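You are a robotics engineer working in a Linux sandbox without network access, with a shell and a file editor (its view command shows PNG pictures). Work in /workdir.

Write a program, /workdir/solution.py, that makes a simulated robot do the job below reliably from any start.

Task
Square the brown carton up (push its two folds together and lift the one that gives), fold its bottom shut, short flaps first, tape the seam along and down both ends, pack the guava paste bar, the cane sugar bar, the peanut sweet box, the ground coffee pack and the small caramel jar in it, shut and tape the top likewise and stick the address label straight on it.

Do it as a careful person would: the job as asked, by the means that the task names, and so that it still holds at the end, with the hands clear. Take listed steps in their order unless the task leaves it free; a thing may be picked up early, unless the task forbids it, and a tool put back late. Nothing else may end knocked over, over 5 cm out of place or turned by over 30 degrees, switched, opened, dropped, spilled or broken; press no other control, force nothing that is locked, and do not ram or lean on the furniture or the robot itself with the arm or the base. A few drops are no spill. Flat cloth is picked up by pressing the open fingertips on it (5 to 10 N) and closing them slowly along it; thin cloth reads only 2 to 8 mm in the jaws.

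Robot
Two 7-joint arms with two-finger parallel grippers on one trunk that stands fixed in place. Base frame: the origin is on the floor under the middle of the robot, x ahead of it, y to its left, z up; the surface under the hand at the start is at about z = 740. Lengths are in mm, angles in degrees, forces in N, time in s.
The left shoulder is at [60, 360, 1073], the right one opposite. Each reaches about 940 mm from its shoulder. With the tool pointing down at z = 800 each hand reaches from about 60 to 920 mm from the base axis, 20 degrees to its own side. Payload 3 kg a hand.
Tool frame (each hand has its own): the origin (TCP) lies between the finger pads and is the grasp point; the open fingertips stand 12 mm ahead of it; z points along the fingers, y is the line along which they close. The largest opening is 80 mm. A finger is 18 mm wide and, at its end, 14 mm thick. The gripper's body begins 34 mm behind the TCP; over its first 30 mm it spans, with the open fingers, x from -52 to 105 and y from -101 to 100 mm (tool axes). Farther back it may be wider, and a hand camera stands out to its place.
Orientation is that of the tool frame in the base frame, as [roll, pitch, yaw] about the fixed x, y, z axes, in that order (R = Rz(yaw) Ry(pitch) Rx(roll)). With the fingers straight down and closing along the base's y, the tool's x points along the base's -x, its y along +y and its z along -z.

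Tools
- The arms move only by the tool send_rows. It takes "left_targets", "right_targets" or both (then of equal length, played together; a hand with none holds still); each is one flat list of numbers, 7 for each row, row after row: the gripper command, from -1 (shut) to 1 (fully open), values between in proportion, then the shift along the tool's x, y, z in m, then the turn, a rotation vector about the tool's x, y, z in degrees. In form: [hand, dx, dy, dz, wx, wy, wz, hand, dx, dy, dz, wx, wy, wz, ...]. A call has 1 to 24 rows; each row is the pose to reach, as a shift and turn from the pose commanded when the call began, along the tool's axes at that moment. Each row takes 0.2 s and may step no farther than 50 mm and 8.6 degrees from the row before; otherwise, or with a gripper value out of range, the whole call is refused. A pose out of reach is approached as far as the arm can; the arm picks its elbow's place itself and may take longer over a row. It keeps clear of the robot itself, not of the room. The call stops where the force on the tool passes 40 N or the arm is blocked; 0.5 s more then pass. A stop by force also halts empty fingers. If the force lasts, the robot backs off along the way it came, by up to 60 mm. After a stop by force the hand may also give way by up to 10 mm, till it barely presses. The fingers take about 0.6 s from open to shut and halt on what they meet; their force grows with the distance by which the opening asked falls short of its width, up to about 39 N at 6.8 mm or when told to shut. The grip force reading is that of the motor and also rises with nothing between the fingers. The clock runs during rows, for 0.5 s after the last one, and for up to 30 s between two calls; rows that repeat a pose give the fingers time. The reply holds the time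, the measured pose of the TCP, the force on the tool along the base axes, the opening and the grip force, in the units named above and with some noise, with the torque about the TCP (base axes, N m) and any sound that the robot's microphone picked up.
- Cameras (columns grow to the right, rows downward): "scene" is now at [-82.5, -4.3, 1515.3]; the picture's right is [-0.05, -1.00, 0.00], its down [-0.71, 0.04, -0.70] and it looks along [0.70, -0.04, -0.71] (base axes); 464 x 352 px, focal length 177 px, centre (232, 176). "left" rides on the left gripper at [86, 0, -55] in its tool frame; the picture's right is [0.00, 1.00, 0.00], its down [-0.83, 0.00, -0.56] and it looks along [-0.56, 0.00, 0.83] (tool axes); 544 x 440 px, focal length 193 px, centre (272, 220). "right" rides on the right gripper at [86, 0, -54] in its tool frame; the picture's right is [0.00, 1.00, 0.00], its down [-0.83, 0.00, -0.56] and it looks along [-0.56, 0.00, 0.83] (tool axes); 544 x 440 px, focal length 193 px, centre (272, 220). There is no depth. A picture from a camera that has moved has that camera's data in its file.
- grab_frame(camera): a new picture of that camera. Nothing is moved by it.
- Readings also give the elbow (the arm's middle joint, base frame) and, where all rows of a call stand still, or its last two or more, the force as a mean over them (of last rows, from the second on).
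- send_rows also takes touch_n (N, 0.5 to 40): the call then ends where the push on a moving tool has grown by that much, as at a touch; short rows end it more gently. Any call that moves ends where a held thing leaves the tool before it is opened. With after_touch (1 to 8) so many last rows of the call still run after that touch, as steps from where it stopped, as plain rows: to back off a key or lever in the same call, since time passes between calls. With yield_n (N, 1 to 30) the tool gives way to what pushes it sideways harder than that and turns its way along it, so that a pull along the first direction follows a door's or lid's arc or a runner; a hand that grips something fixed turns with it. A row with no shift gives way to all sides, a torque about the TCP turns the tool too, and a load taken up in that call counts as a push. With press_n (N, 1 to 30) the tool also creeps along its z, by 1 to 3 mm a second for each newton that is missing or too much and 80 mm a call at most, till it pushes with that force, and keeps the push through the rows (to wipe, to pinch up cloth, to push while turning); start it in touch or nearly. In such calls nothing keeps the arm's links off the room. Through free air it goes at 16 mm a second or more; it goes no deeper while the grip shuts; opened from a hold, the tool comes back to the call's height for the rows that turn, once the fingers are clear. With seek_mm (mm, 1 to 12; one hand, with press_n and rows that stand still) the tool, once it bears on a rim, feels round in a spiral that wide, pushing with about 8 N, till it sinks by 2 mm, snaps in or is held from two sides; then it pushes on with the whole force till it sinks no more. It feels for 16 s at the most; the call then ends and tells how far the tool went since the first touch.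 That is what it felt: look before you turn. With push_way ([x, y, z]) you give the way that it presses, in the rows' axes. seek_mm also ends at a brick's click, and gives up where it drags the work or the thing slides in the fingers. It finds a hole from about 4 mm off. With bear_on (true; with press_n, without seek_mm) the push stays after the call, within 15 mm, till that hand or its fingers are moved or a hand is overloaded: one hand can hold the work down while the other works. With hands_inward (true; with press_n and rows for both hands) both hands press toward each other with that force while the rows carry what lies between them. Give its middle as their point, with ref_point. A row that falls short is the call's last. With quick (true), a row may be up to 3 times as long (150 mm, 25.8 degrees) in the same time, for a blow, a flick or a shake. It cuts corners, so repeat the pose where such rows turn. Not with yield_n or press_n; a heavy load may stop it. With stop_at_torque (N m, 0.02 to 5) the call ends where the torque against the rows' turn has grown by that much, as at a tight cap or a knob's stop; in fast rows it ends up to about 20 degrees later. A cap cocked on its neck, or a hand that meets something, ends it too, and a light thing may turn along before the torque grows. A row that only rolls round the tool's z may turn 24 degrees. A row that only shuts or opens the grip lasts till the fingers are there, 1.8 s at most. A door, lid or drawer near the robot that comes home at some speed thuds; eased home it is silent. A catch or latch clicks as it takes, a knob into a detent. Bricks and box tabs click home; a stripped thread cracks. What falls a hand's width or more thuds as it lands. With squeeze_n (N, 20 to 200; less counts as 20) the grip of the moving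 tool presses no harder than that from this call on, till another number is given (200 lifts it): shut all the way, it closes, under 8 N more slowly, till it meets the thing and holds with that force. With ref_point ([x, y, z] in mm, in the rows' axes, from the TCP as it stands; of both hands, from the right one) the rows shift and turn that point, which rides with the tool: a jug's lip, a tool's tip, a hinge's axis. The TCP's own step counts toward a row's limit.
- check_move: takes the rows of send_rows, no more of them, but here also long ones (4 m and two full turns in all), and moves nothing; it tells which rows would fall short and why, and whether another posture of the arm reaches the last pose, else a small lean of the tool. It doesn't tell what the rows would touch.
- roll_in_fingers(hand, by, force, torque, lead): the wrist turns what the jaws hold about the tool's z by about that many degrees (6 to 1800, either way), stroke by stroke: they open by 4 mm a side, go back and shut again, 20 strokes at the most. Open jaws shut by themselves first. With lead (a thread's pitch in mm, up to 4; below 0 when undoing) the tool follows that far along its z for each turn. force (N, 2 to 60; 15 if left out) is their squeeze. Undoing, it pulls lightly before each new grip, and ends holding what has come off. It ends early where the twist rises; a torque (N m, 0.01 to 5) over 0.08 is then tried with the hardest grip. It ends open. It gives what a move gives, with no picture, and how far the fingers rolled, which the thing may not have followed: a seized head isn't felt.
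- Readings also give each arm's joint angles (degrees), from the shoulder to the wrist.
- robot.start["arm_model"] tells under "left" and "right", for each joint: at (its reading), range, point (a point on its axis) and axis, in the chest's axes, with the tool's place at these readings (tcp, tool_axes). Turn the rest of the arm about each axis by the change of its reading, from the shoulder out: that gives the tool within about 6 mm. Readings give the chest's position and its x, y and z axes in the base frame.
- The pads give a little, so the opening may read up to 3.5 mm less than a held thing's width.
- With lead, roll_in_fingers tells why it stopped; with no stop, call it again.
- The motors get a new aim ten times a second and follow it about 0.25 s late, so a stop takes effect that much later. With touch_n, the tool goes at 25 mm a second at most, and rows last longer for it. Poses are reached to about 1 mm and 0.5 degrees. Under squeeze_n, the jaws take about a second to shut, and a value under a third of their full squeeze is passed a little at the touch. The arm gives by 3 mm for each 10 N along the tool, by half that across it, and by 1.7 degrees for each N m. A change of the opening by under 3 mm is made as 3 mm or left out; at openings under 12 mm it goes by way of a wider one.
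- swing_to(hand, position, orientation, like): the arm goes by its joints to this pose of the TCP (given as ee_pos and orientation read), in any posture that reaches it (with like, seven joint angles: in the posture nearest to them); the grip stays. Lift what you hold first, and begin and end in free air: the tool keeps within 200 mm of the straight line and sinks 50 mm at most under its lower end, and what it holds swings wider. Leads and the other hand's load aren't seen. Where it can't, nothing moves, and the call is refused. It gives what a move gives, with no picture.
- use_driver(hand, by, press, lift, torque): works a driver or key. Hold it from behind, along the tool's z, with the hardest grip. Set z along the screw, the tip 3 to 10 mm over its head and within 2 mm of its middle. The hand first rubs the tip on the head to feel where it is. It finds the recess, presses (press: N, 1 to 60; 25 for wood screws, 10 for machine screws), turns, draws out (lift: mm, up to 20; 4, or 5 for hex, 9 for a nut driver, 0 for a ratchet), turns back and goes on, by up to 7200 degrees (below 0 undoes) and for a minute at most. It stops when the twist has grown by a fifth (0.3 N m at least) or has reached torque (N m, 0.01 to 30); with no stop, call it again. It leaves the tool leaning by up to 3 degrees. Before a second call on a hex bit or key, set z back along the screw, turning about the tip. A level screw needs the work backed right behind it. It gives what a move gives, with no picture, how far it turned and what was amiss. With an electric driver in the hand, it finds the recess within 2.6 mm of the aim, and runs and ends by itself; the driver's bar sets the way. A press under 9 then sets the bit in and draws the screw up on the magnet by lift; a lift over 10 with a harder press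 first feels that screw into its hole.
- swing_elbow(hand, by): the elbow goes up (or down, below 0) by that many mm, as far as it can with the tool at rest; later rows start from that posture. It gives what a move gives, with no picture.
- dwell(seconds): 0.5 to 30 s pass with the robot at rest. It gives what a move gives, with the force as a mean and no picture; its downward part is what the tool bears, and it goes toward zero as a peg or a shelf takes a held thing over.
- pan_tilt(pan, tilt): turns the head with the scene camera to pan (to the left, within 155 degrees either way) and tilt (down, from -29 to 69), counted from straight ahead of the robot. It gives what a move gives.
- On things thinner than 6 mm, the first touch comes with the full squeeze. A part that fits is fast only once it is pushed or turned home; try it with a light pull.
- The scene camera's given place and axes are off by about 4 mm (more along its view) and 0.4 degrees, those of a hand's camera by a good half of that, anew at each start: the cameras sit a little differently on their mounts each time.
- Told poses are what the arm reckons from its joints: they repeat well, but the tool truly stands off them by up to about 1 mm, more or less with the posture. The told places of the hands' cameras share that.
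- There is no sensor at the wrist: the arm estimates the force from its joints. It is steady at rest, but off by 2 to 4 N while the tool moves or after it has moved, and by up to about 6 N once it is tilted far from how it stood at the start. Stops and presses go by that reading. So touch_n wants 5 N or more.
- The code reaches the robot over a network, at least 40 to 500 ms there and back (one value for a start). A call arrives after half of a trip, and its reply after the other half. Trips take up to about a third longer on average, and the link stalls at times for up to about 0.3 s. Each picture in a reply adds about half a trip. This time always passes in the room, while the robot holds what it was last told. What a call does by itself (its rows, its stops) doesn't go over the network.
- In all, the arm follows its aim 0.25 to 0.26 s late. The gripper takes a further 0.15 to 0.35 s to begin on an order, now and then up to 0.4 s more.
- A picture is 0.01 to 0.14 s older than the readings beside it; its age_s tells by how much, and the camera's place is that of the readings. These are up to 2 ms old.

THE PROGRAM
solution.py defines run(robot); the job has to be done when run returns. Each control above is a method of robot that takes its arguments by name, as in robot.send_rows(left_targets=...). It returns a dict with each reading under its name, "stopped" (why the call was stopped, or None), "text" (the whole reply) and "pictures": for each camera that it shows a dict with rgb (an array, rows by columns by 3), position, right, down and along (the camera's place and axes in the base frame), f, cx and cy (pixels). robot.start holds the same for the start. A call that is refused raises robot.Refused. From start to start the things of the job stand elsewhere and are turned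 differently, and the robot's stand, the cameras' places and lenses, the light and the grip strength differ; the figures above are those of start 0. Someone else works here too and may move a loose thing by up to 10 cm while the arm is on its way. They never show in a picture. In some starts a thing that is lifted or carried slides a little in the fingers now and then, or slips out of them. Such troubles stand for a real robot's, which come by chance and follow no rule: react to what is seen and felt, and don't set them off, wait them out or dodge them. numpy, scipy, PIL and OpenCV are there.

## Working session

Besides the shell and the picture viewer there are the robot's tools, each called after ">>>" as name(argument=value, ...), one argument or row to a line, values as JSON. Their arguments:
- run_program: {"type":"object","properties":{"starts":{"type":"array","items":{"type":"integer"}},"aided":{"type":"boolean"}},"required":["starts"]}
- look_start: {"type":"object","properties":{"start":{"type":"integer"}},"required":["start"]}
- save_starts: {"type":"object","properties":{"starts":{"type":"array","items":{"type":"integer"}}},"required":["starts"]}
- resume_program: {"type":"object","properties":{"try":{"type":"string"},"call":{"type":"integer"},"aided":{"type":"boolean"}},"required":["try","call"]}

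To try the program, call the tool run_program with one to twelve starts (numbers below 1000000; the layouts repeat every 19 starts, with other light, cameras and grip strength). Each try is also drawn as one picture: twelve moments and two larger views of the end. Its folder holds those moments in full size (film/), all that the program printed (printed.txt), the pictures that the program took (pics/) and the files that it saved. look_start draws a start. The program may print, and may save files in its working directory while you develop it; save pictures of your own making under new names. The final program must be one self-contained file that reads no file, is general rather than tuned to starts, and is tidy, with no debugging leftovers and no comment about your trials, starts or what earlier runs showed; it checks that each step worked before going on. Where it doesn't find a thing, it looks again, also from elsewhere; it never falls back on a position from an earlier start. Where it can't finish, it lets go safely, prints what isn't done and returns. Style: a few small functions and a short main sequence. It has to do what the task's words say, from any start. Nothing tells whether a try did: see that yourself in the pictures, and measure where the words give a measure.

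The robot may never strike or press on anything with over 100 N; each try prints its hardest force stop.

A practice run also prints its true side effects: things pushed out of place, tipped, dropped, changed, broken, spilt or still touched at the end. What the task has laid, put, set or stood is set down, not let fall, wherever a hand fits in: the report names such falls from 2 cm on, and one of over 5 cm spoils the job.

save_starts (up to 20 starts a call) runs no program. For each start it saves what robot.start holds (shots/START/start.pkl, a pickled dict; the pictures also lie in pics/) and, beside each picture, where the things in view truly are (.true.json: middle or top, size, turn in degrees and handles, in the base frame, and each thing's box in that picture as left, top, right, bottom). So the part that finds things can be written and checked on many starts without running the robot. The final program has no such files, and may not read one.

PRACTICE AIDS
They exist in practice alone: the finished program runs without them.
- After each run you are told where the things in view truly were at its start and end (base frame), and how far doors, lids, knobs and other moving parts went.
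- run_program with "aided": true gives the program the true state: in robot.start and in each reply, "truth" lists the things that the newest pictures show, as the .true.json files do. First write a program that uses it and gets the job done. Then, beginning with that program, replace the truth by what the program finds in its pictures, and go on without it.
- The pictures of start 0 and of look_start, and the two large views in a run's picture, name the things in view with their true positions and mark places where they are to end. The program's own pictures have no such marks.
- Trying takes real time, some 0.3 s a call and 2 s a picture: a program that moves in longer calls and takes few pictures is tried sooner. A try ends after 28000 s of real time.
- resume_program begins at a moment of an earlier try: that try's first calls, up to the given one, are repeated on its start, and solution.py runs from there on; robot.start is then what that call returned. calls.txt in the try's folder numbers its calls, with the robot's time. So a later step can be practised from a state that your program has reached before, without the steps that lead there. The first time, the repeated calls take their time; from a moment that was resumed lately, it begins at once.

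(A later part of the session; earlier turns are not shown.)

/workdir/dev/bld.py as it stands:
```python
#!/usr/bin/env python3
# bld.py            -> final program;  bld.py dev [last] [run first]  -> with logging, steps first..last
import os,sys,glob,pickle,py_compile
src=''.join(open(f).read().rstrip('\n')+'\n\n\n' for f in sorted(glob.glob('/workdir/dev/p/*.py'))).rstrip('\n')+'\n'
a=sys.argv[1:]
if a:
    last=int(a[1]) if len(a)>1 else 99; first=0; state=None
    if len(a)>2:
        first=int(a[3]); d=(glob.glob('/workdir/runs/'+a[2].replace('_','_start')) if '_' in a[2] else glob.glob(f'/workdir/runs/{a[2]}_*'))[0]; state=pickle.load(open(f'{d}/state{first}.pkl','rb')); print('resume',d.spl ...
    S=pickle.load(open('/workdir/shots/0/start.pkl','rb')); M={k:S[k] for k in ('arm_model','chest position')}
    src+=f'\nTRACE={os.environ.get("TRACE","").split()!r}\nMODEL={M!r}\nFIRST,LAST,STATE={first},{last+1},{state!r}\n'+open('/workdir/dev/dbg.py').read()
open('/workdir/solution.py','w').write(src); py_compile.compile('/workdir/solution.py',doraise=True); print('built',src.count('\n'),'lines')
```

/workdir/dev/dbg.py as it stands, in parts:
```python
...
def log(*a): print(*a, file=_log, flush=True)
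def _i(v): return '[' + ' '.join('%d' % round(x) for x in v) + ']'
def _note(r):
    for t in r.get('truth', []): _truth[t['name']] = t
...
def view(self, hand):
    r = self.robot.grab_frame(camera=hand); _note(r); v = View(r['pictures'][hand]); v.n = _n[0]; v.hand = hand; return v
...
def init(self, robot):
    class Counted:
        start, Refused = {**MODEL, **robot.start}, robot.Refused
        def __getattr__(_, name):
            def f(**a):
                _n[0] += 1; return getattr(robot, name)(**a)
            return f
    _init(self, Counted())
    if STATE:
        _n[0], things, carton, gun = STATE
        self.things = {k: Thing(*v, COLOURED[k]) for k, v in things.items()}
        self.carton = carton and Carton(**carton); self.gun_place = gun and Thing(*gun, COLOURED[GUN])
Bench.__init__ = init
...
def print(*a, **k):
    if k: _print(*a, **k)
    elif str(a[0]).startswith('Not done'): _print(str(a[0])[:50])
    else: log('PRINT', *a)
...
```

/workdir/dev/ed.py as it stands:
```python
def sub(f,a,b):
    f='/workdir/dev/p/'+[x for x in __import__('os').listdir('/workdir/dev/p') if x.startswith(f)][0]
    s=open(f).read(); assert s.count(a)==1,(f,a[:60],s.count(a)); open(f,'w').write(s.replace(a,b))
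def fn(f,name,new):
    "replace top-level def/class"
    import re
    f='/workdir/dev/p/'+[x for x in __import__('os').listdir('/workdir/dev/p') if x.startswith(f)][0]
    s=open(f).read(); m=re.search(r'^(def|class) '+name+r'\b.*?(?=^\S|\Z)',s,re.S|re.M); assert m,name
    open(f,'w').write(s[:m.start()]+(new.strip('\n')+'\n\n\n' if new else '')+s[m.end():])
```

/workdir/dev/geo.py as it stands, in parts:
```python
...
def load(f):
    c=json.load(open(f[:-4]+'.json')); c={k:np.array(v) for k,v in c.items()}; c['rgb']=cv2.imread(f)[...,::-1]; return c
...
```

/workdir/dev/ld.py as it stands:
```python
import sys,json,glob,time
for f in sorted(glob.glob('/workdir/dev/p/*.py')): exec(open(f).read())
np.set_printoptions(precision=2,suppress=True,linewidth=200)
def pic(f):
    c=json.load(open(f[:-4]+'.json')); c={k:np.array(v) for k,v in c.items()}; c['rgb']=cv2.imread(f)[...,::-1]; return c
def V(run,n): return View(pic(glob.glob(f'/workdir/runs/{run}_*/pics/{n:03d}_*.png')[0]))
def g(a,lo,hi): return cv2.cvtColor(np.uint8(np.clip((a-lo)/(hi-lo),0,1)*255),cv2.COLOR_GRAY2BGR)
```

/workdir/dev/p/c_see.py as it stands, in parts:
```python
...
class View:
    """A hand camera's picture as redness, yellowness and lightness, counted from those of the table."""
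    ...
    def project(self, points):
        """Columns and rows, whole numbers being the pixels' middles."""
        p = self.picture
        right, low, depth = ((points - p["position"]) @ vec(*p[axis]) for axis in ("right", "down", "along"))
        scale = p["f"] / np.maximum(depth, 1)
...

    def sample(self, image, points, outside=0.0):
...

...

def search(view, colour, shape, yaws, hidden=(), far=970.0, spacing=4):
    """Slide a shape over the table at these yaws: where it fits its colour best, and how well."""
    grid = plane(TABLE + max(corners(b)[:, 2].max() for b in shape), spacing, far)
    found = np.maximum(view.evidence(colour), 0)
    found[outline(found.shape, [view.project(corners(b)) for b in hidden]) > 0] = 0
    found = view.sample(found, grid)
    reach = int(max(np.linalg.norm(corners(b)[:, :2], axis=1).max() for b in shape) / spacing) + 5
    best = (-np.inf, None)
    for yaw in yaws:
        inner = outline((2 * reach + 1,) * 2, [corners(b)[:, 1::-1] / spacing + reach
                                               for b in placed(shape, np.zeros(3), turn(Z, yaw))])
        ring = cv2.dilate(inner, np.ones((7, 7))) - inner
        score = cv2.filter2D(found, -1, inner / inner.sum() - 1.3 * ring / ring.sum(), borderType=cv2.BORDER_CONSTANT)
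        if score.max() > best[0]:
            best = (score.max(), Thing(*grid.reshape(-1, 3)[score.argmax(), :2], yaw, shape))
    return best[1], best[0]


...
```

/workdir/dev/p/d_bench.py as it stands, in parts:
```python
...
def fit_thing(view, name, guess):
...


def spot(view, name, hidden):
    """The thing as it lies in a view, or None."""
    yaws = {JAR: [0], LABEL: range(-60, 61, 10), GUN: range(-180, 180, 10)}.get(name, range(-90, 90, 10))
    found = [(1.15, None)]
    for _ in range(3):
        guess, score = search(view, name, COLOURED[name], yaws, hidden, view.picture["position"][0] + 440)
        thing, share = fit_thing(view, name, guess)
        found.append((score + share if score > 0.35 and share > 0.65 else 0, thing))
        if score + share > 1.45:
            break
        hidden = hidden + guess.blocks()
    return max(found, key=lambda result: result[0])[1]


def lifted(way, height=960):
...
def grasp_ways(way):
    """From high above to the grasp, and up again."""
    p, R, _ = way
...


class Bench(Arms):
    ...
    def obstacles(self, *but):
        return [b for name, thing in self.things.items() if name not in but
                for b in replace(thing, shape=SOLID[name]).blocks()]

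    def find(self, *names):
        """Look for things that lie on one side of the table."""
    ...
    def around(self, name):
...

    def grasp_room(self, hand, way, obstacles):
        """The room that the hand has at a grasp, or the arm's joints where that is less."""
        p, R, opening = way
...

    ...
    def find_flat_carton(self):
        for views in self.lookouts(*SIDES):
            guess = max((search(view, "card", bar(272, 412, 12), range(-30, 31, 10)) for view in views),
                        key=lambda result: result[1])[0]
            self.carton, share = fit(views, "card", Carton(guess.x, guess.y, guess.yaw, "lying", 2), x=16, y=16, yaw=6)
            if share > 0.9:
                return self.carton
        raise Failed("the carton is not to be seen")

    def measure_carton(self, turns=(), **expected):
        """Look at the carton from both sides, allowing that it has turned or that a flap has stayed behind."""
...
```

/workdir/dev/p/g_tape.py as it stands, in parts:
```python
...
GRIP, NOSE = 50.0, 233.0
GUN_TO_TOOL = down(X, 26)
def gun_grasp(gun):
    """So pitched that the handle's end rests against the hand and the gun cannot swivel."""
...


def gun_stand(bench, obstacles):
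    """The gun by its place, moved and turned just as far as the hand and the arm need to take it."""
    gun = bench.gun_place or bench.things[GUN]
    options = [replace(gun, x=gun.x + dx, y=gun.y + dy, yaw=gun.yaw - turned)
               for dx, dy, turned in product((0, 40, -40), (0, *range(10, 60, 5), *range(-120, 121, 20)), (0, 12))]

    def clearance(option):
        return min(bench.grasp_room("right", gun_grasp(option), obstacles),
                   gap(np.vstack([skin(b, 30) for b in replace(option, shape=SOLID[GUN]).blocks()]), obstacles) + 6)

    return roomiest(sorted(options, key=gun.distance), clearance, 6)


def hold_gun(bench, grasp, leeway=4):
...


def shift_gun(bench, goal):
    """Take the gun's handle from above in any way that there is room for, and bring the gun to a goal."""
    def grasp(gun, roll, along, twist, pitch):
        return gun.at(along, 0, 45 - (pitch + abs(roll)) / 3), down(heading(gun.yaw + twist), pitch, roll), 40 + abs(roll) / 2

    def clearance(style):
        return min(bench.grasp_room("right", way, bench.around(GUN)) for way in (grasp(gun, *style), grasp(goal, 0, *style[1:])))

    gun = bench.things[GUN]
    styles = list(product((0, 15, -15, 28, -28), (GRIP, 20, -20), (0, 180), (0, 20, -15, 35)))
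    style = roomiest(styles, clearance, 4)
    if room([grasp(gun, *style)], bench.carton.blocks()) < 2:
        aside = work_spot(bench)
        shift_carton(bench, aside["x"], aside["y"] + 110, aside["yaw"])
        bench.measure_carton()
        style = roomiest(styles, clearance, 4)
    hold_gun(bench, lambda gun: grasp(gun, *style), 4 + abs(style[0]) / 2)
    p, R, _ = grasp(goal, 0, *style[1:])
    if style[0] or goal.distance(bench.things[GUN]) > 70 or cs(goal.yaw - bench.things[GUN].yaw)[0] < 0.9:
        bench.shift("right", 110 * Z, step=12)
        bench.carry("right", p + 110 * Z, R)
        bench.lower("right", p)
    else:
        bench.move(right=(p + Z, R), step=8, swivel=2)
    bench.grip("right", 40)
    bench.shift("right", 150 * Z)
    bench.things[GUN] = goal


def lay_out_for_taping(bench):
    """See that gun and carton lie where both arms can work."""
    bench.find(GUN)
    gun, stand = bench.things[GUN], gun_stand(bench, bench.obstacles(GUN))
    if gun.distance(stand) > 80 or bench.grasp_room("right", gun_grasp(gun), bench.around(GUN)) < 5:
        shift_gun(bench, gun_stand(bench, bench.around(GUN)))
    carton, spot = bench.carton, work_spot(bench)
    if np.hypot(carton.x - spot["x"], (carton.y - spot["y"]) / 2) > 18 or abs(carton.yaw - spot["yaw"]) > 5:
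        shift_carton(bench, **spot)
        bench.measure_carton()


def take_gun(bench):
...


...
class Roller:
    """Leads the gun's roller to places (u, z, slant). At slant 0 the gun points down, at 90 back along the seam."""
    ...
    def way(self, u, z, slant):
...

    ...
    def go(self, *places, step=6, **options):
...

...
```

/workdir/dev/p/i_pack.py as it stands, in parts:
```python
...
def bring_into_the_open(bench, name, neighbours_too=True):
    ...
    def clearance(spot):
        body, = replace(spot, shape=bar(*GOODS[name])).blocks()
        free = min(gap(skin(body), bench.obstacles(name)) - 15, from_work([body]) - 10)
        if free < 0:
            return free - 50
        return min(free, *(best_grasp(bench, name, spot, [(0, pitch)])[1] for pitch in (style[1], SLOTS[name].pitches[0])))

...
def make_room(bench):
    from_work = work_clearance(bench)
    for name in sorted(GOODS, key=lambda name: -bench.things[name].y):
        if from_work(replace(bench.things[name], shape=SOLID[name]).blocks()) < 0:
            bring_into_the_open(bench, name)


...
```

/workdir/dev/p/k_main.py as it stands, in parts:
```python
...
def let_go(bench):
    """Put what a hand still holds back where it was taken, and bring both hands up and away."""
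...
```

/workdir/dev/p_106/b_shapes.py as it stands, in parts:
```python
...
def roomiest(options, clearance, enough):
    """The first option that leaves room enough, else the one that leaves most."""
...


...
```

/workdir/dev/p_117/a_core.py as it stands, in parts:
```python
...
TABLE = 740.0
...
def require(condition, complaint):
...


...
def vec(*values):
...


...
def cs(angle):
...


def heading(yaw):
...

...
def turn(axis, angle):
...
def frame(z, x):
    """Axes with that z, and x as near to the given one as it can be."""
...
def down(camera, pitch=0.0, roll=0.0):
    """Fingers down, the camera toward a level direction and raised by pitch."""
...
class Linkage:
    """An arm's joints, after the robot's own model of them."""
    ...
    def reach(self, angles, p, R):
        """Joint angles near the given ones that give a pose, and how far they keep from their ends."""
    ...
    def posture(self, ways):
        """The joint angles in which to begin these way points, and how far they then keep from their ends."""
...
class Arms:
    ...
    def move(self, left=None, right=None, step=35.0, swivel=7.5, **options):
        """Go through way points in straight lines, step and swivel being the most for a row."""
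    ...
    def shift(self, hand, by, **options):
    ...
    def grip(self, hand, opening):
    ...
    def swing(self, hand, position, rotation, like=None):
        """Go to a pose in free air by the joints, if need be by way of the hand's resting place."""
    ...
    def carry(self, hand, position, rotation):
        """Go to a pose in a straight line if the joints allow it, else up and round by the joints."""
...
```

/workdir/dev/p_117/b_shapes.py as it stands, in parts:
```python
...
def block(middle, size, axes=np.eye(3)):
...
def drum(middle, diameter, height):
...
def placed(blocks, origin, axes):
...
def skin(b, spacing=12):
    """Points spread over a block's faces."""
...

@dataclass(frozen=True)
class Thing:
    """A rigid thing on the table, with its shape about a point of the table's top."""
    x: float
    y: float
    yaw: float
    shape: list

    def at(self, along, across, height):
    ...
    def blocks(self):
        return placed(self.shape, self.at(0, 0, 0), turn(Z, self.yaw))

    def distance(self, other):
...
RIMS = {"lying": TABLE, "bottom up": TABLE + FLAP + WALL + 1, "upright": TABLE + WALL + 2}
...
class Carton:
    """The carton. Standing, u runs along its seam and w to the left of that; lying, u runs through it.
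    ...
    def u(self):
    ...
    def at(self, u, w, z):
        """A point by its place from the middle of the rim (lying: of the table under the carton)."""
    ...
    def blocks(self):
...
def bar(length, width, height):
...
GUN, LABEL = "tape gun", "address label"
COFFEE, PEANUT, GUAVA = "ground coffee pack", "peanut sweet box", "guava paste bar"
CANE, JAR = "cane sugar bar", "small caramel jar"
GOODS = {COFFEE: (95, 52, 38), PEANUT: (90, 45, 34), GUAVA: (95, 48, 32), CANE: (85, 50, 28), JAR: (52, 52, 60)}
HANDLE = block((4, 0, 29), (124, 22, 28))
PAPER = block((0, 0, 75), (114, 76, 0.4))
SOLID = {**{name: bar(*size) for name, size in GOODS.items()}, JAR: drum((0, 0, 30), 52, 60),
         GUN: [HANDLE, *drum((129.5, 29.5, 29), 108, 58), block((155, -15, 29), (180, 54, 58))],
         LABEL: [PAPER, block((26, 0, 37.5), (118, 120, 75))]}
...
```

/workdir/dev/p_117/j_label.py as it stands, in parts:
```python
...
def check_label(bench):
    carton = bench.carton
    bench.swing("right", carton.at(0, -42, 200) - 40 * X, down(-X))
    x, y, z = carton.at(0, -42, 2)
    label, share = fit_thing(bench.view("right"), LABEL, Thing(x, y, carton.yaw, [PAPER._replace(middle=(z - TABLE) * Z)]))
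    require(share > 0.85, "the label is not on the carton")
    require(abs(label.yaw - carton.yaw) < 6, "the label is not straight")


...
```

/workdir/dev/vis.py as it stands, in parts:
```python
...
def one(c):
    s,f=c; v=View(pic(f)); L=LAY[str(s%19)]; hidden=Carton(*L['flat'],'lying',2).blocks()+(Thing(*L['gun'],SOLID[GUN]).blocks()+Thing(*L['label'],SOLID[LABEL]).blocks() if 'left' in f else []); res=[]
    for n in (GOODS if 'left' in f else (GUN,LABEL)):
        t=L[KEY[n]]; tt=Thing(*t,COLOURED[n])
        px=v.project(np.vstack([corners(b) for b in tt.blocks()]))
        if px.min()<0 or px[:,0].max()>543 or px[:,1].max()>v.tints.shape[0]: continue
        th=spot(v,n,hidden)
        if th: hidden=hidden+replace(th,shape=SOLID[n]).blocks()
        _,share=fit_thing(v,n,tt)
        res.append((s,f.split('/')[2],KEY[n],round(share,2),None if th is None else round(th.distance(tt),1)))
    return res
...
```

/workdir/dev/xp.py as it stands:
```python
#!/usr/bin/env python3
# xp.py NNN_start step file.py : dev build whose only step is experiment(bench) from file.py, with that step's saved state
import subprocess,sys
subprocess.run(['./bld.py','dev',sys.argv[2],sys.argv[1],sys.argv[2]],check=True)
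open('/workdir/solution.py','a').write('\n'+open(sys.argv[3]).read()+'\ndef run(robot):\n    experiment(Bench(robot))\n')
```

```bash
cd /workdir/dev; python3 - <<'E'
from ed import sub,fn
sub('d_',''' + [block((870, 0, TABLE - 58), (700, 1600, 100))]''','')
sub('d_','for back in (0, 60, 130)], obstacles)','for back in (0, 60, 130)], [*obstacles, TABLE_TOP])')
sub('b_','''FINGER = skin(''','''TABLE_TOP = block((870, 0, TABLE - 50), (700, 1600, 100))
FINGER = skin(''')
E
cat > x_drop.py <<'E'
def tell(bench, tag):
    bench.robot.dwell(seconds=1); _truth.pop('red tape gun', None)
    for c in ('scene', 'right'): _note(bench.robot.grab_frame(camera=c))
    t = _truth.get('red tape gun'); log('GUN', tag, t and (t['centre'], t['yaw'], t.get('tilt'), t.get('handles')))
def experiment(bench):
    import random
    for k, where in enumerate(WHERE):
        def step(bench):
            lay_out_for_taping(bench)
            bench.swing("left", bench.carton.at(-70, 150, 170), down(-bench.carton.u, -10))
            take_gun(bench)
            roller = Roller(bench); carton = bench.carton
            p, R, _ = roller.way(175, -46, 60)
            p0, R0, _ = bench.aim['right']; p1, R1 = vec(780, carton.y - 260, 1130), roller.way(0, 0, 0)[1]
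            f = min(where, 1)
            bench.move(right=(p0 + f * (p1 - p0), R0 @ Rotation.from_rotvec(f * Rotation.from_matrix(R0.T @ R1).as_rotvec()).as_matrix()))
            if where > 1:
                f = min(where - 1, 1)
                bench.swing("right", p1 + f * (vec(*p[:2], 1050) - p1), roller.way(0, 0, 60 * f)[1], [5 + carton.yaw, 62, 55, 70, 35, 45, -35] if f > .7 else bench.last['right_joint angles'])
            if where > 2: roller.go((175, -46, 60), step=20)
            log('DROP', where, _i(bench.aim['right'][0]))
            bench.grip('right', 60); bench.fallen = True
            let_go(bench); tell(bench, where); bench.measure_carton()
        if not attempt(bench, 'drop', step): return
        if not attempt(bench, 'back', return_gun): return
        tell(bench, 'back')
_attempt = attempt
def attempt(bench, title, step):
    for tries in range(2):
        try:
            if tries: let_go(bench); bench.measure_carton(turns=(-25, 25))
            step(bench); return True
        except (Failed, bench.robot.Refused) as e: log('FAIL', title, str(e)[:100], '>'.join(f.name for f in traceback.extract_tb(e.__traceback__)[1:]))
    return False
WHERE = [1.5, 2, 1, 0.5, 1.75, 3, 1.25, 0.75]
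E
./xp.py 118_108 7 x_drop.py
```

```text
resume 118_start108 call 95
built 1606 lines
```

>>> resume_program(
  try="118_start108",
  call=95,
  aided=true,
)

```text
start 108: the program ran to its end; ended at 345 s after 66 calls; force stops 0; side effects: none; picture: runs/119_start108/film.png
truly, at the start (base frame, mm): guava paste bar middle [599.0, 365.0, 756.0], turned -108.0 degrees; brown carton inside top [665.0, 125.0, 828.0], turned -90.0 degrees; cane sugar bar middle [688.0, 309.0, 754.0], turned -69.0 degrees; peanut sweet box middle [890.0, 330.0, 757.0], turned -9.0 degrees; ground coffee pack middle [736.0, 512.0, 759.0], turned 178.0 degrees; small caramel jar middle [615.0, 477.0, 770.0], turned -46.0 degrees; address label middle [695.0, -435.0, 815.0], turned -90.0 degrees; brown carton left bottom flap middle [620.0, 160.0, 749.0], turned to 0.0 degrees (shut 90.0, open 0.0); brown carton front bottom flap middle [616.0, 125.0, 742.0], turned to 0.0 degrees (shut 90.0, open 0.0); brown carton left wall middle [710.0, 160.0, 749.0], turned to 2.0 degrees (shut 90.0, open 0.0); brown carton back bottom flap middle [616.0, -45.0, 752.0], turned to 0.0 degrees (shut 90.0, open 0.0); brown carton left top flap middle [800.0, 160.0, 749.0], turned to 0.0 degrees (shut 90.0, open 0.0)
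truly, at the end (base frame, mm): brown carton middle [678.0, 74.0, 876.0], turned 138.0 degrees; guava paste bar middle [599.0, 365.0, 756.0], turned -108.0 degrees; cane sugar bar middle [688.0, 309.0, 754.0], turned -69.0 degrees; peanut sweet box middle [890.0, 330.0, 757.0], turned -9.0 degrees; ground coffee pack middle [736.0, 512.0, 759.0], turned 178.0 degrees; small caramel jar middle [615.0, 477.0, 770.0], turned -46.0 degrees; address label middle [695.0, -435.0, 815.0], turned -90.0 degrees; brown carton back bottom flap middle [580.0, -26.0, 954.0], turned to 52.2 degrees (shut 90.0, open 0.0); brown carton front bottom flap middle [661.0, 55.0, 962.0], turned to 35.8 degrees (shut 90.0, open 0.0); brown carton left bottom flap middle [677.0, -40.0, 924.0], turned to 88.4 degrees (shut 90.0, open 0.0); brown carton right bottom flap middle [558.0, 63.0, 924.0], turned to 88.8 degrees (shut 90.0, open 0.0); brown carton back wall middle [557.0, -51.0, 876.0], turned to 92.0 degrees (shut 90.0, open 0.0); brown carton right wall middle [527.0, 93.0, 876.0], turned to 88.0 degrees (shut 90.0, open 0.0); brown carton back top flap middle [558.0, -50.0, 783.0], turned to 1.3 degrees (shut 90.0, open 0.0); brown carton right top flap middle [527.0, 93.0, 787.0], turned to -0.0 degrees (shut 90.0, open 0.0); brown carton front top flap middle [677.0, 73.0, 783.0], turned to 1.1 degrees (shut 90.0, open 0.0)
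truly, parts that move: brown carton left bottom flap turns from 90 (shut) to 0 (open) degrees: 0 at the start, 0 to 126.6 on the way, 88.4 at the end; brown carton front bottom flap turns from 90 (shut) to 0 (open) degrees: 0 at the start, -108.7 to 89.6 on the way, 35.8 at the end; brown carton left wall turns from 90 (shut) to 0 (open) degrees: 2 at the start, 2 to 135 on the way, 88 at the end; brown carton back bottom flap turns from 90 (shut) to 0 (open) degrees: 0 at the start, -91.6 to 90 on the way, 52.2 at the end; brown carton left top flap turns from 90 (shut) to 0 (open) degrees: 0 at the start, 0 to 0 on the way, 0 at the end; brown carton back wall turns from 90 (shut) to 0 (open) degrees: 178 at the start, 45 to 178 on the way, 92 at the end; brown carton back top flap turns from 90 (shut) to 0 (open) degrees: 0 at the start, 0 to 1.8 on the way, 1.3 at the end; brown carton front top flap turns from 90 (shut) to 0 (open) degrees: 0 at the start, -0.4 to 1.1 on the way, 1.1 at the end
```

```bash
cd /workdir/dev; d=$(ls -d ../runs/* | tail -1); echo $d; grep "^GUN\|^DROP\|^FAIL\|^FIT.*gun\|FELT" $d/log.txt | cut -c1-200
```

```text
../runs/119_start108
FIT 97 tape gun 0.84 632 -283 2 | err 1.5 4.2 0.1 tilt 0
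FIT 100 tape gun 0.85 629 -288 1 | err -2.0 -1.2 -1.1 tilt 0
FELT room tape g 4
FIT 110 tape gun 0.84 634 -266 2 | err -0.8 -1.8 -0.3 tilt 0
FELT room tape g 7
DROP 1.5 [828 -232 1090]
GUN 1.5 ([854.0, -338.0, 767.0], 169.0, 176, [[943.0, -372.0, 761.0]])
FIT 135 tape gun 0.25 898 -288 5 | err -44.8 83.5 -164.0 tilt 176
FIT 135 tape gun 0.19 888 -267 30 | err -55.0 105.0 -138.9 tilt 176
FIT 135 tape gun 0.19 888 -267 30 | err -55.0 105.0 -138.9 tilt 176
FIT 137 tape gun 0.26 844 -283 -62 | err -99.2 89.0 129.0 tilt 176
FIT 137 tape gun 0.26 844 -283 -62 | err -99.2 89.0 129.0 tilt 176
FIT 137 tape gun 0.23 969 -380 140 | err 26.0 -8.0 -29.0 tilt 176
FIT 139 tape gun 0.28 831 -298 -37 | err -111.8 74.0 154.0 tilt 176
FIT 139 tape gun 0.29 869 -324 -36 | err -74.2 48.0 154.5 tilt 176
FIT 139 tape gun 0.23 957 -370 140 | err 14.0 2.0 -29.0 tilt 176
FIT 141 tape gun 0.29 820 -291 -37 | err -123.0 81.0 154.0 tilt 176
FIT 141 tape gun 0.07 856 -148 -110 | err -87.0 224.0 81.4 tilt 176
FIT 141 tape gun 0.17 566 377 106 | err -376.8 749.2 -63.5 tilt 176
FAIL back not to be seen: tape gun return_gun>find
FIT 155 tape gun 0.26 894 -292 4 | err -49.0 80.0 -165.5 tilt 176
FIT 155 tape gun 0.12 970 -250 186 | err 27.0 122.2 17.5 tilt 176
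FIT 155 tape gun 0.12 970 -250 186 | err 27.0 122.2 17.5 tilt 176
FIT 157 tape gun 0.26 842 -278 -62 | err -101.0 94.0 129.0 tilt 176
FIT 157 tape gun 0.26 842 -278 -62 | err -101.0 94.0 129.0 tilt 176
FIT 157 tape gun 0.24 960 -376 143 | err 17.2 -4.0 -26.0 tilt 176
FIT 159 tape gun 0.29 828 -293 -41 | err -115.0 79.2 150.2 tilt 176
FIT 159 tape gun 0.29 867 -323 -36 | err -76.0 49.0 155.2 tilt 176
FIT 159 tape gun 0.23 954 -368 140 | err 11.0 4.0 -28.5 tilt 176
FIT 161 tape gun 0.29 812 -286 -37 | err -131.0 86.5 154.0 tilt 176
FIT 161 tape gun 0.08 847 -152 -107 | err -96.0 220.0 84.4 tilt 176
FIT 161 tape gun 0.17 570 378 102 | err -373.0 750.0 -66.5 tilt 176
FAIL back not to be seen: tape gun return_gun>find
```

```bash
cd /workdir/dev; ls ../runs/119_start108/pics/*.png | tail -14 | xargs -n1 basename | tr '\n' ' '; python3 -c "
import cv2,numpy as np,glob
F=sorted(glob.glob('/workdir/runs/119_start108/pics/*_right.png'))
a=[cv2.imread(f)[60:330,130:420] for f in (F[1],F[-4],F[-2])]
cv2.imwrite('/tmp/u.png',cv2.resize(np.hstack(a),None,fx=1.8,fy=1.8,interpolation=cv2.INTER_CUBIC))"
```

```text
161_scene.png 162_right.png 165_left.png 166_right.png 168_right.png 170_right.png 173_right.png 175_right.png 187_left.png 188_right.png 191_right.png 193_right.png 195_right.png 197_right.png 
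```

View /tmp/u.png

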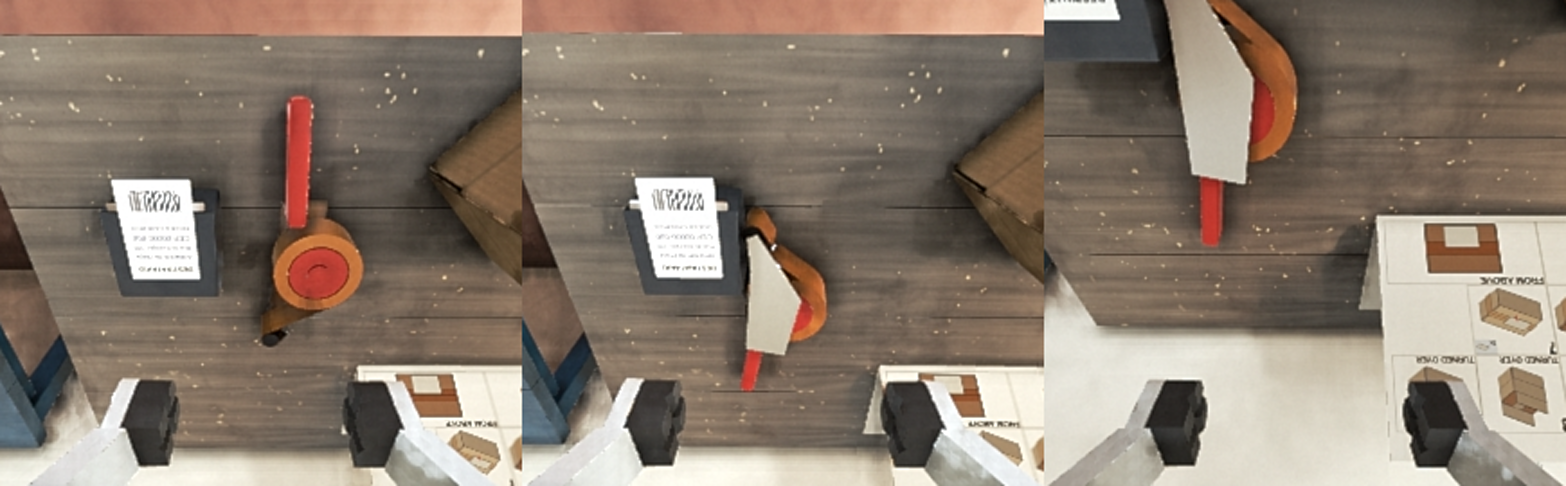

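```bash
cd /workdir/dev; grep -h -A16 "hold_gun>take" ../runs/118_start111/log.txt | grep "take_gun\|tape_far_end\|approach" | cut -c1-140 | head -12; grep -h "approach>swing r" ../runs/118_start1{08,11,12,13}/log.txt | cut -c1-120 | head -8; cat > t23.py <<'E'
from ld import *
import pickle
S=pickle.load(open('/workdir/shots/0/start.pkl','rb')); L=Linkage(S,'right')
def G(c,slant,tilt):
    cc,s=cs(slant); return turn(c.u,-tilt)@frame(-c.w,-s*c.u-cc*Z)
for gx,gy,cy,cyaw,stance in ((630,-285,-25,-45,'bottom up'),(630,-285,-25,-45,'upright'),(645,-440,-25,-45,'upright'),(620,-225,45,-40,'upright'),(690,-390,-25,-45,'bottom up')):
    c=Carton(626,cy,cyaw,stance); gun=Thing(gx,gy,3,[]); way=gun_grasp(gun); q,_=L.posture(grasp_ways(way)); print(gx,gy,stance,'h',G(c,0,45)[:,2])
    for w in grasp_ways(way)[:3]: q,m=L.reach(q,*w[:2])
    low=max(-46,TABLE+64-RIMS[stance]); off=vec(NOSE-GRIP,-31,0)
    def W(u,z,sl,t): return c.at(u,0,z)-G(c,sl,t)@off,G(c,sl,t)@GUN_TO_TOOL
    mid=vec(740,cy-250,1000)
    path=[way[:2],(way[0]+150*Z,way[1]),(mid,G(c,-90,65)@GUN_TO_TOOL),(mid,G(c,-45,50)@GUN_TO_TOOL),(mid,G(c,0,45)@GUN_TO_TOOL),(mid+(40,0,0),G(c,30,45)@GUN_TO_TOOL),(mid+(90,0,-20),G(c,60,45)@GUN_TO_TOOL),W(190,low+10,60,40),W(175,low,60,0)]
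    for (p0,R0),(p1,R1) in zip(path,path[1:]):
        ms=[]
        for k in np.linspace(0,1,9)[1:]:
            q,m=L.reach(q,p0+k*(p1-p0),R0@cv2.Rodrigues(k*cv2.Rodrigues(R0.T@R1)[0])[0]); ms.append(m)
        print('  ',p1.round(),q.round(),round(min(ms)))
E
python3 t23.py | head -27
```

```text
  127 t251 tape_shut>take_gun r[716 -358 798] F[-3 -1 -7] w21.8
  128 t254 tape_shut>take_gun r[717 -356 1068] F[-2 0 -6] w21.8
  129 t258 tape_shut>tape_far_end r[781 -283 1129] F[-2 -1 -7] w21.8
  130 t261 tape_far_end>swing r[890 -250 1049] F[2 -2 -8] w21.8 q[-31 67 56 59 33 55 -36]
  131 t263 tape_far_end>hold_down l[570 20 1002] F[1 0 0] w80.0
  132 t265 tape_far_end>hold_down l[570 20 952] F[0 0 10] w79.6
  134 t270 tape_shut>tape_far_end r[883 -245 946] F[1 0 -6] w21.8
  136 t275 tape_shut>tape_far_end r[862 -229 968] F[9 -10 -8] w21.8 heard: rip
  137 t278 tape_shut>tape_far_end r[801 -174 1106] F[1 -4 -8] w21.8 heard: rip
  138 t281 tape_far_end>elbow r[801 -173 1106] F[-1 -3 -5] w21.8 q[-51 83 91 96 -50 29 -9]
  139 t282 tape_shut>tape_far_end r[762 -140 1129] F[1 -2 -7] w21.8
  140 t284 tape_far_end>elbow r[762 -140 1129] F[0 -2 -7] w21.8 q[-53 83 94 103 -74 28 2]
  98 t223 approach>swing r[683 -281 1006] F[-1 -1 -1] w50.2 q[7 17 1 106 0 57 -174]
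  108 t242 approach>swing r[626 -263 976] F[2 1 0] w39.8 q[11 5 -2 138 -13 12 -161]
  328 t754 approach>swing r[625 -261 976] F[-1 -1 1] w50.2 q[10 5 -2 138 -16 12 -156]
  382 t888 approach>swing r[567 -513 981] F[0 1 -1] w39.8 q[-24 5 -7 135 78 60 -16]
  440 t996 approach>swing r[681 -260 1006] F[0 -1 0] w44.4 q[6 18 3 105 -1 57 -170]
  98 t205 approach>swing r[608 -402 990] F[-1 -1 -1] w49.9 q[1 0 -5 139 3 21 -185]
  121 t243 approach>swing r[666 -353 976] F[-3 -3 -1] w49.9 q[-1 9 1 132 -5 13 -174]
  341 t707 approach>swing r[672 -356 976] F[-1 -3 1] w49.9 q[-2 10 2 131 -6 13 -172]
630 -285 bottom up h [-0.5  -0.5   0.71]
   [ 680. -282.  919.] [   5.   19.    1.  129.  -13.    7. -165.] 25
   [ 740. -275. 1000.] [  28.   19.  -22.  120.   -6.    8. -114.] 39
   [ 740. -275. 1000.] [ 30.  20. -23. 115.  12.  20. -84.] 43
   [ 740. -275. 1000.] [ 25.  23. -22. 104.  30.  43. -59.] 56
   [ 780. -275. 1000.] [ 18.  34. -21.  86.  42.  62. -39.] 56
   [ 830. -275.  980.] [  9.  48. -18.  66.  54.  74. -16.] 36
   [ 913. -253.  941.] [-2. 89. 37.  0.  2. 85.  2.] -90
   [ 873. -272.  946.] [-42.  79.  68.  72.  18.  41. -39.] -90
630 -285 upright h [-0.5  -0.5   0.71]
   [ 680. -282.  919.] [   5.   19.    1.  129.  -13.    7. -165.] 25
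   [ 740. -275. 1000.] [  28.   19.  -22.  120.   -6.    8. -114.] 39
   [ 740. -275. 1000.] [ 30.  20. -23. 115.  12.  20. -84.] 43
   [ 740. -275. 1000.] [ 25.  23. -22. 104.  30.  43. -59.] 56
   [ 780. -275. 1000.] [ 18.  34. -21.  86.  42.  62. -39.] 56
   [ 830. -275.  980.] [  9.  48. -18.  66.  54.  74. -16.] 36
   [ 913. -253.  864.] [-9. 84. 38. 23.  3. 70. -2.] -90
   [ 873. -272.  869.] [  1. 106.  62. -13.  19.  77. -35.] -90
645 -440 upright h [-0.5  -0.5   0.71]
   [ 695. -437.  919.] [ -33.   23.   24.  125.  -16.    9. -181.] 28
   [ 740. -275. 1000.] [  17.   18.  -11.  119.  -20.    9. -103.] 36
   [ 740. -275. 1000.] [ 17.  18. -10. 115.   2.  19. -77.] 43
   [ 740. -275. 1000.] [ 13.  21.  -8. 105.  23.  41. -55.] 55
   [ 780. -275. 1000.] [  8.  32.  -8.  87.  34.  59. -36.] 57
   [ 830. -275.  980.] [  2.  47.  -6.  67.  45.  70. -13.] 37
   [ 913. -253.  864.] [-12.  81.  40.  31.   1.  67.  -2.] -90
   [ 873. -272.  869.] [  1. 106.  63. -13.  19.  77. -35.] -90
```

```bash
cd /workdir/dev; cat > t24.py <<'E'
from ld import *
F=sorted(glob.glob('/workdir/runs/119_start108/pics/*_right.png')); ims=[]
for f,z in ((F[-4],54),(F[-2],54),(F[-3],54)):
    v=View(pic(f)); T=Thing(943,-372,169,[]); a,l=np.meshgrid(np.arange(280,-90,-.5),np.arange(110,-110,-.5),indexing='ij')
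    P=T.at(0,0,0)+a[...,None]*heading(169)+l[...,None]*heading(259)+(z+a[...,None]*.03)*Z
    im=cv2.remap(np.ascontiguousarray(v.picture['rgb'][...,::-1]),np.float32(v.project(P)),None,cv2.INTER_CUBIC)
    for aa in range(-50,280,50): im[(280-aa)*2,::4]=(255,255,0); cv2.putText(im,str(aa),(2,(280-aa)*2),0,.5,(255,255,0))
    for ll in range(-100,101,50): im[::4,(110-ll)*2]=(255,255,0); cv2.putText(im,str(ll),((110-ll)*2,14),0,.5,(255,255,0))
    ims.append(im); print(v.sample(v.tints,P[300:301,220:221]))
cv2.imwrite('/tmp/u.png',np.hstack(ims))
E
python3 t24.py
```

```text
[[[-0.04  0.    0.65]]]
[[[-0.04 -0.02  0.73]]]
[[[-0.02  0.    0.7 ]]]
```

View /tmp/u.png

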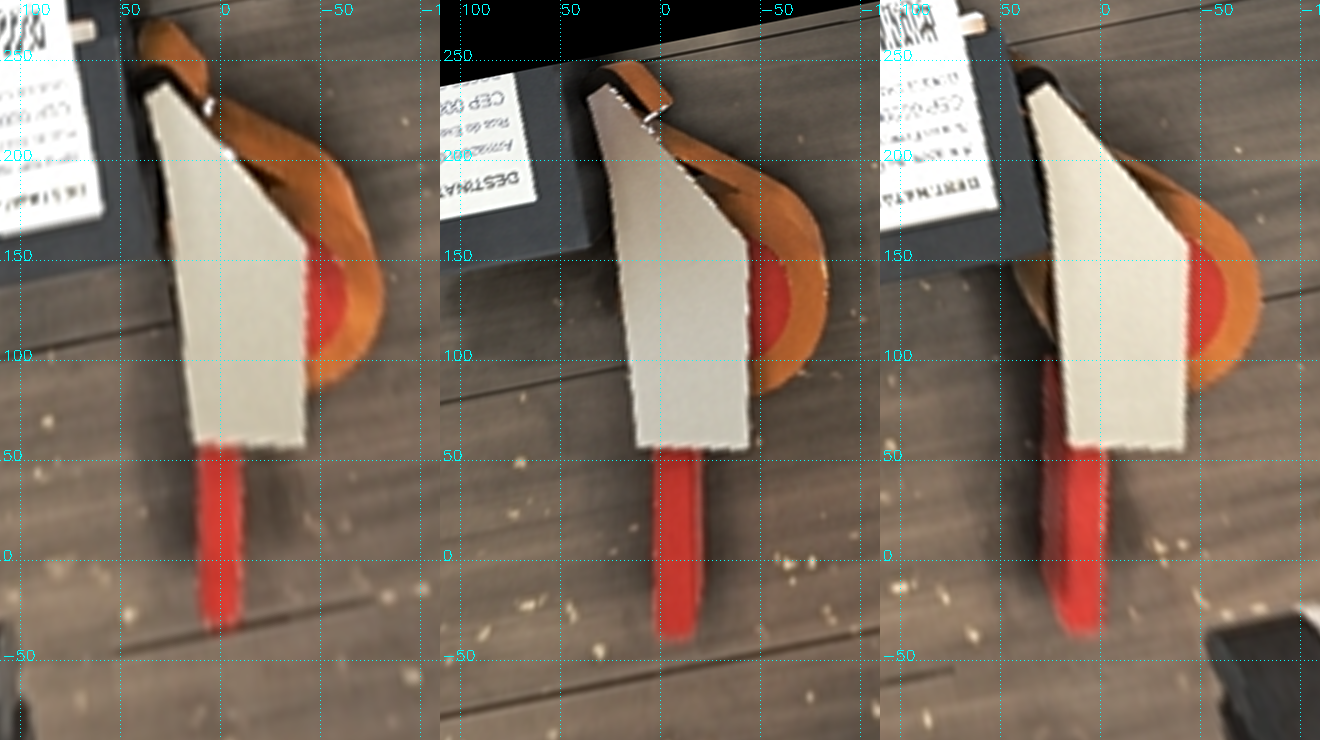

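```bash
cd /workdir/dev; cp -r p p_119; python3 - <<'E'
from ed import sub,fn
import re
sub('b_','''@dataclass(frozen=True)
class Thing:
    """A rigid thing on the table, with its shape about a point of the table's top."""
    x: float
    y: float
    yaw: float
    shape: list
''','''Form = namedtuple("Form", "coloured solid", defaults=[()])


@dataclass(frozen=True)
class Thing:
    """A rigid thing on the table. Its form is given about a point of the table's top."""
    x: float
    y: float
    yaw: float
    form: Form
''')
sub('b_','''        return placed(self.shape, self.at(0, 0, 0), turn(Z, self.yaw))
''','''        """The parts that show its colour."""
        return placed(self.form.coloured, self.at(0, 0, 0), turn(Z, self.yaw))

    def body(self):
        return placed(self.form.solid, self.at(0, 0, 0), turn(Z, self.yaw))
''')
s=open('p/b_shapes.py').read(); a=s.index('SOLID = {')
s=s[:a]+'''GUN_BODY = [HANDLE, *drum((129.5, 29.5, 29), 108, 58), block((155, -15, 29), (180, 54, 58))]
GUN_ON_PLATE = Form([HANDLE, *drum((129.5, 29.5, 56), 76, 4)], GUN_BODY)
GUN_UPSET = Form([block((0, 0, 23), (114, 22, 28)), block((130, -53, 52), (48, 18, 4))],
                 placed(GUN_BODY, 58 * Z, turn(X, 180)))
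FORMS = {**{name: [Form(bar(*GOODS[name]), bar(*GOODS[name]))] for name in (COFFEE, PEANUT, GUAVA)},
         CANE: [Form([block((0, 0, 26), (85, 50, 4))], bar(*GOODS[CANE]))],
         JAR: [Form(drum((0, 0, 56), 50, 8), drum((0, 0, 30), 52, 60))],
         GUN: [GUN_ON_PLATE, GUN_UPSET],
         LABEL: [Form([PAPER], [PAPER, block((26, 0, 37.5), (118, 120, 75))])]}
'''
open('p/b_shapes.py','w').write(s)
sub('c_','def search(view, colour, shape, yaws','def search(view, colour, form, yaws')
sub('c_','''    """Slide a shape over the table at these yaws: where it fits its colour best, and how well."""
''','''    """Slide a form over the table at these yaws: where it fits its colour best, and how well."""
    shape = form.coloured
''')
sub('c_',', yaw, shape))',', yaw, form))')
fn('d_','spot','''def spot(view, name, hidden):
    """The thing as it lies in a view, or None."""
    yaws = {JAR: [0], LABEL: range(-60, 61, 10), GUN: range(-180, 180, 10)}.get(name, range(-90, 90, 10))
    found = [(1.15, None)]
    for form in FORMS[name]:
        tried = []
        for _ in range(3):
            guess, score = search(view, name, form, yaws, hidden + tried, view.picture["position"][0] + 440)
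            thing, share = fit_thing(view, name, guess)
            if score + share > 1.45:
                return thing
            found.append((score + share if score > 0.35 and share > 0.65 else 0, thing))
            tried += guess.blocks()
    return max(found, key=lambda result: result[0])[1]''')
sub('d_','''        return [b for name, thing in self.things.items() if name not in but
                for b in replace(thing, shape=SOLID[name]).blocks()]''','''        return [b for name, thing in self.things.items() if name not in but for b in thing.body()]''')
sub('d_','bar(272, 412, 12), range','Form(bar(272, 412, 12)), range')
sub('g_','replace(option, shape=SOLID[GUN]).blocks()','option.body()')
sub('i_','replace(bench.things[name], shape=SOLID[name]).blocks()','bench.things[name].body()')
sub('i_','body, = replace(spot, shape=bar(*GOODS[name])).blocks()','body, = replace(spot, form=Form(bar(*GOODS[name]))).blocks()')
sub('j_','[PAPER._replace(middle=(z - TABLE) * Z)]','Form([PAPER._replace(middle=(z - TABLE) * Z)])')
sub('g_','''def gun_stand(bench, obstacles):''','''def gun_stand(bench, obstacles, form=GUN_ON_PLATE):''')
sub('g_','yaw=gun.yaw - turned)','yaw=gun.yaw - turned, form=form)')
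sub('g_','''    styles = list(product((0, 15, -15, 28, -28), (GRIP, 20, -20), (0, 180), (0, 20, -15, 35)))
''','''    grips = (GRIP, 20, -20) if gun.form is GUN_ON_PLATE else (38, 10)
    styles = list(product((0, 15, -15, 28, -28), grips, (0, 180), (0, 20, -15, 35)))
''')
sub('g_','''        return gun.at(along, 0, 45 - (pitch + abs(roll)) / 3), down(heading(gun.yaw + twist), pitch, roll), 40 + abs(roll) / 2
''','''        height = gun.form.coloured[0].middle[2] + 16 - (pitch + abs(roll)) / 3
        return gun.at(along, 0, height), down(heading(gun.yaw + twist), pitch, roll), 40 + abs(roll) / 2
''')
sub('g_','''def lay_out_for_taping(bench):
    """See that gun and carton lie where both arms can work."""
    bench.find(GUN)
''','''def turn_gun_over(bench):
    """Lift the upset gun by its handle's end until it hangs, and lay it down on its other side."""
    def grasp(gun, twist, pitch):
        return gun.at(-40, 0, 24), down(heading(gun.yaw + twist), pitch), 40

    def clearance(style):
        return bench.grasp_room("right", grasp(bench.things[GUN], *style), bench.around(GUN))

    styles = list(product((0, 180), (0, 20, -10)))
    if max(map(clearance, styles)) < 2:
        shift_gun(bench, gun_stand(bench, bench.around(GUN), GUN_UPSET))
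    twist, pitch = roomiest(styles, clearance, 6)
    hold_gun(bench, lambda gun: grasp(gun, twist, pitch))
    p, ahead, stand = bench.aim["right"][0], heading(bench.things[GUN].yaw), gun_stand(bench, bench.around(GUN))
    bench.move(right=[(p + 200 * (1 - c) * ahead + 300 * s * Z,) for c, s in map(cs, range(10, 81, 10))], step=20)
    camera = -heading(stand.yaw + twist)
    bench.carry("right", stand.at(110, 0, 340), down(camera))
    bench.move(right=[(stand.at(280 - 320 * s, 0, 287 * c + 29 * s + 2), down(camera, -48 * c * cs(twist)[0]))
                      for c, s in map(cs, range(0, 91, 6))], step=15, swivel=4)
    bench.grip("right", 40)
    bench.shift("right", 150 * Z)


def find_gun(bench):
    bench.find(GUN)
    if bench.things[GUN].form is GUN_UPSET:
        turn_gun_over(bench)
        bench.find(GUN)
    require(bench.things[GUN].form is GUN_ON_PLATE, "the gun lies upside down")
    return bench.things[GUN]


def lay_out_for_taping(bench):
    """See that gun and carton lie where both arms can work."""
''')
sub('g_','''    gun, stand = bench.things[GUN], gun_stand(bench, bench.obstacles(GUN))''','''    gun, stand = find_gun(bench), gun_stand(bench, bench.obstacles(GUN))''')
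sub('g_','''    bench.find(GUN)
    gun, goal = bench.things[GUN], goal or bench.gun_place''','''    gun, goal = find_gun(bench), goal or bench.gun_place''')
s=open('dbg.py').read().replace('COLOURED[k]','FORMS[k][0]').replace('COLOURED[GUN]','FORMS[GUN][0]'); open('dbg.py','w').write(s)
s=open('vis.py').read().replace('COLOURED[n]','FORMS[n][0]').replace("replace(th,shape=SOLID[n]).blocks()","th.body()").replace("SOLID[GUN]).blocks()","FORMS[GUN][0]).body()").replace("SOLID[LABEL]).blocks()","FORMS[LABEL][0]).body()"); open('vis.py','w').write(s)
E
grep -n "SOLID\|COLOURED\|shape=" p/*.py; cat > t24.py <<'E'
from ld import *
F=sorted(glob.glob('/workdir/runs/119_start108/pics/*_right.png'))
for f in [F[1],*F[-4:],*sorted(glob.glob('/workdir/runs/118_start109/pics/*_right.png'))[-1:]]:
    v=View(pic(f)); th=spot(v,GUN,[]); print(f[-14:],th and (th.x,th.y,th.yaw,th.form is GUN_UPSET),[(round(float(s),2),round(fit_thing(v,GUN,t)[1],2)) for t,s in (search(v,GUN,fm,range(-180,180,10),[],v.picture['position'][0]+440) for fm in FORMS[GUN])])
E
python3 t24.py | sed 's/np.float64//g'
```

```text
/125_right.png ((632.5), (-282.75), 2.0625, False) [(0.72, 0.84), (0.54, 0.77)]
/191_right.png None [(0.18, 0.26), (0.38, 0.58)]
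/193_right.png ((955.75), (-372.0), 169.1875, True) [(0.28, 0.26), (0.51, 0.66)]
/195_right.png ((947.25), (-369.25), 170, True) [(0.25, 0.29), (0.58, 0.72)]
/197_right.png None [(0.19, 0.24), (0.22, 0.29)]
/651_right.png ((941.0), (-297.0), -60, True) [(0.5, 0.82), (0.41, 0.96)]
```

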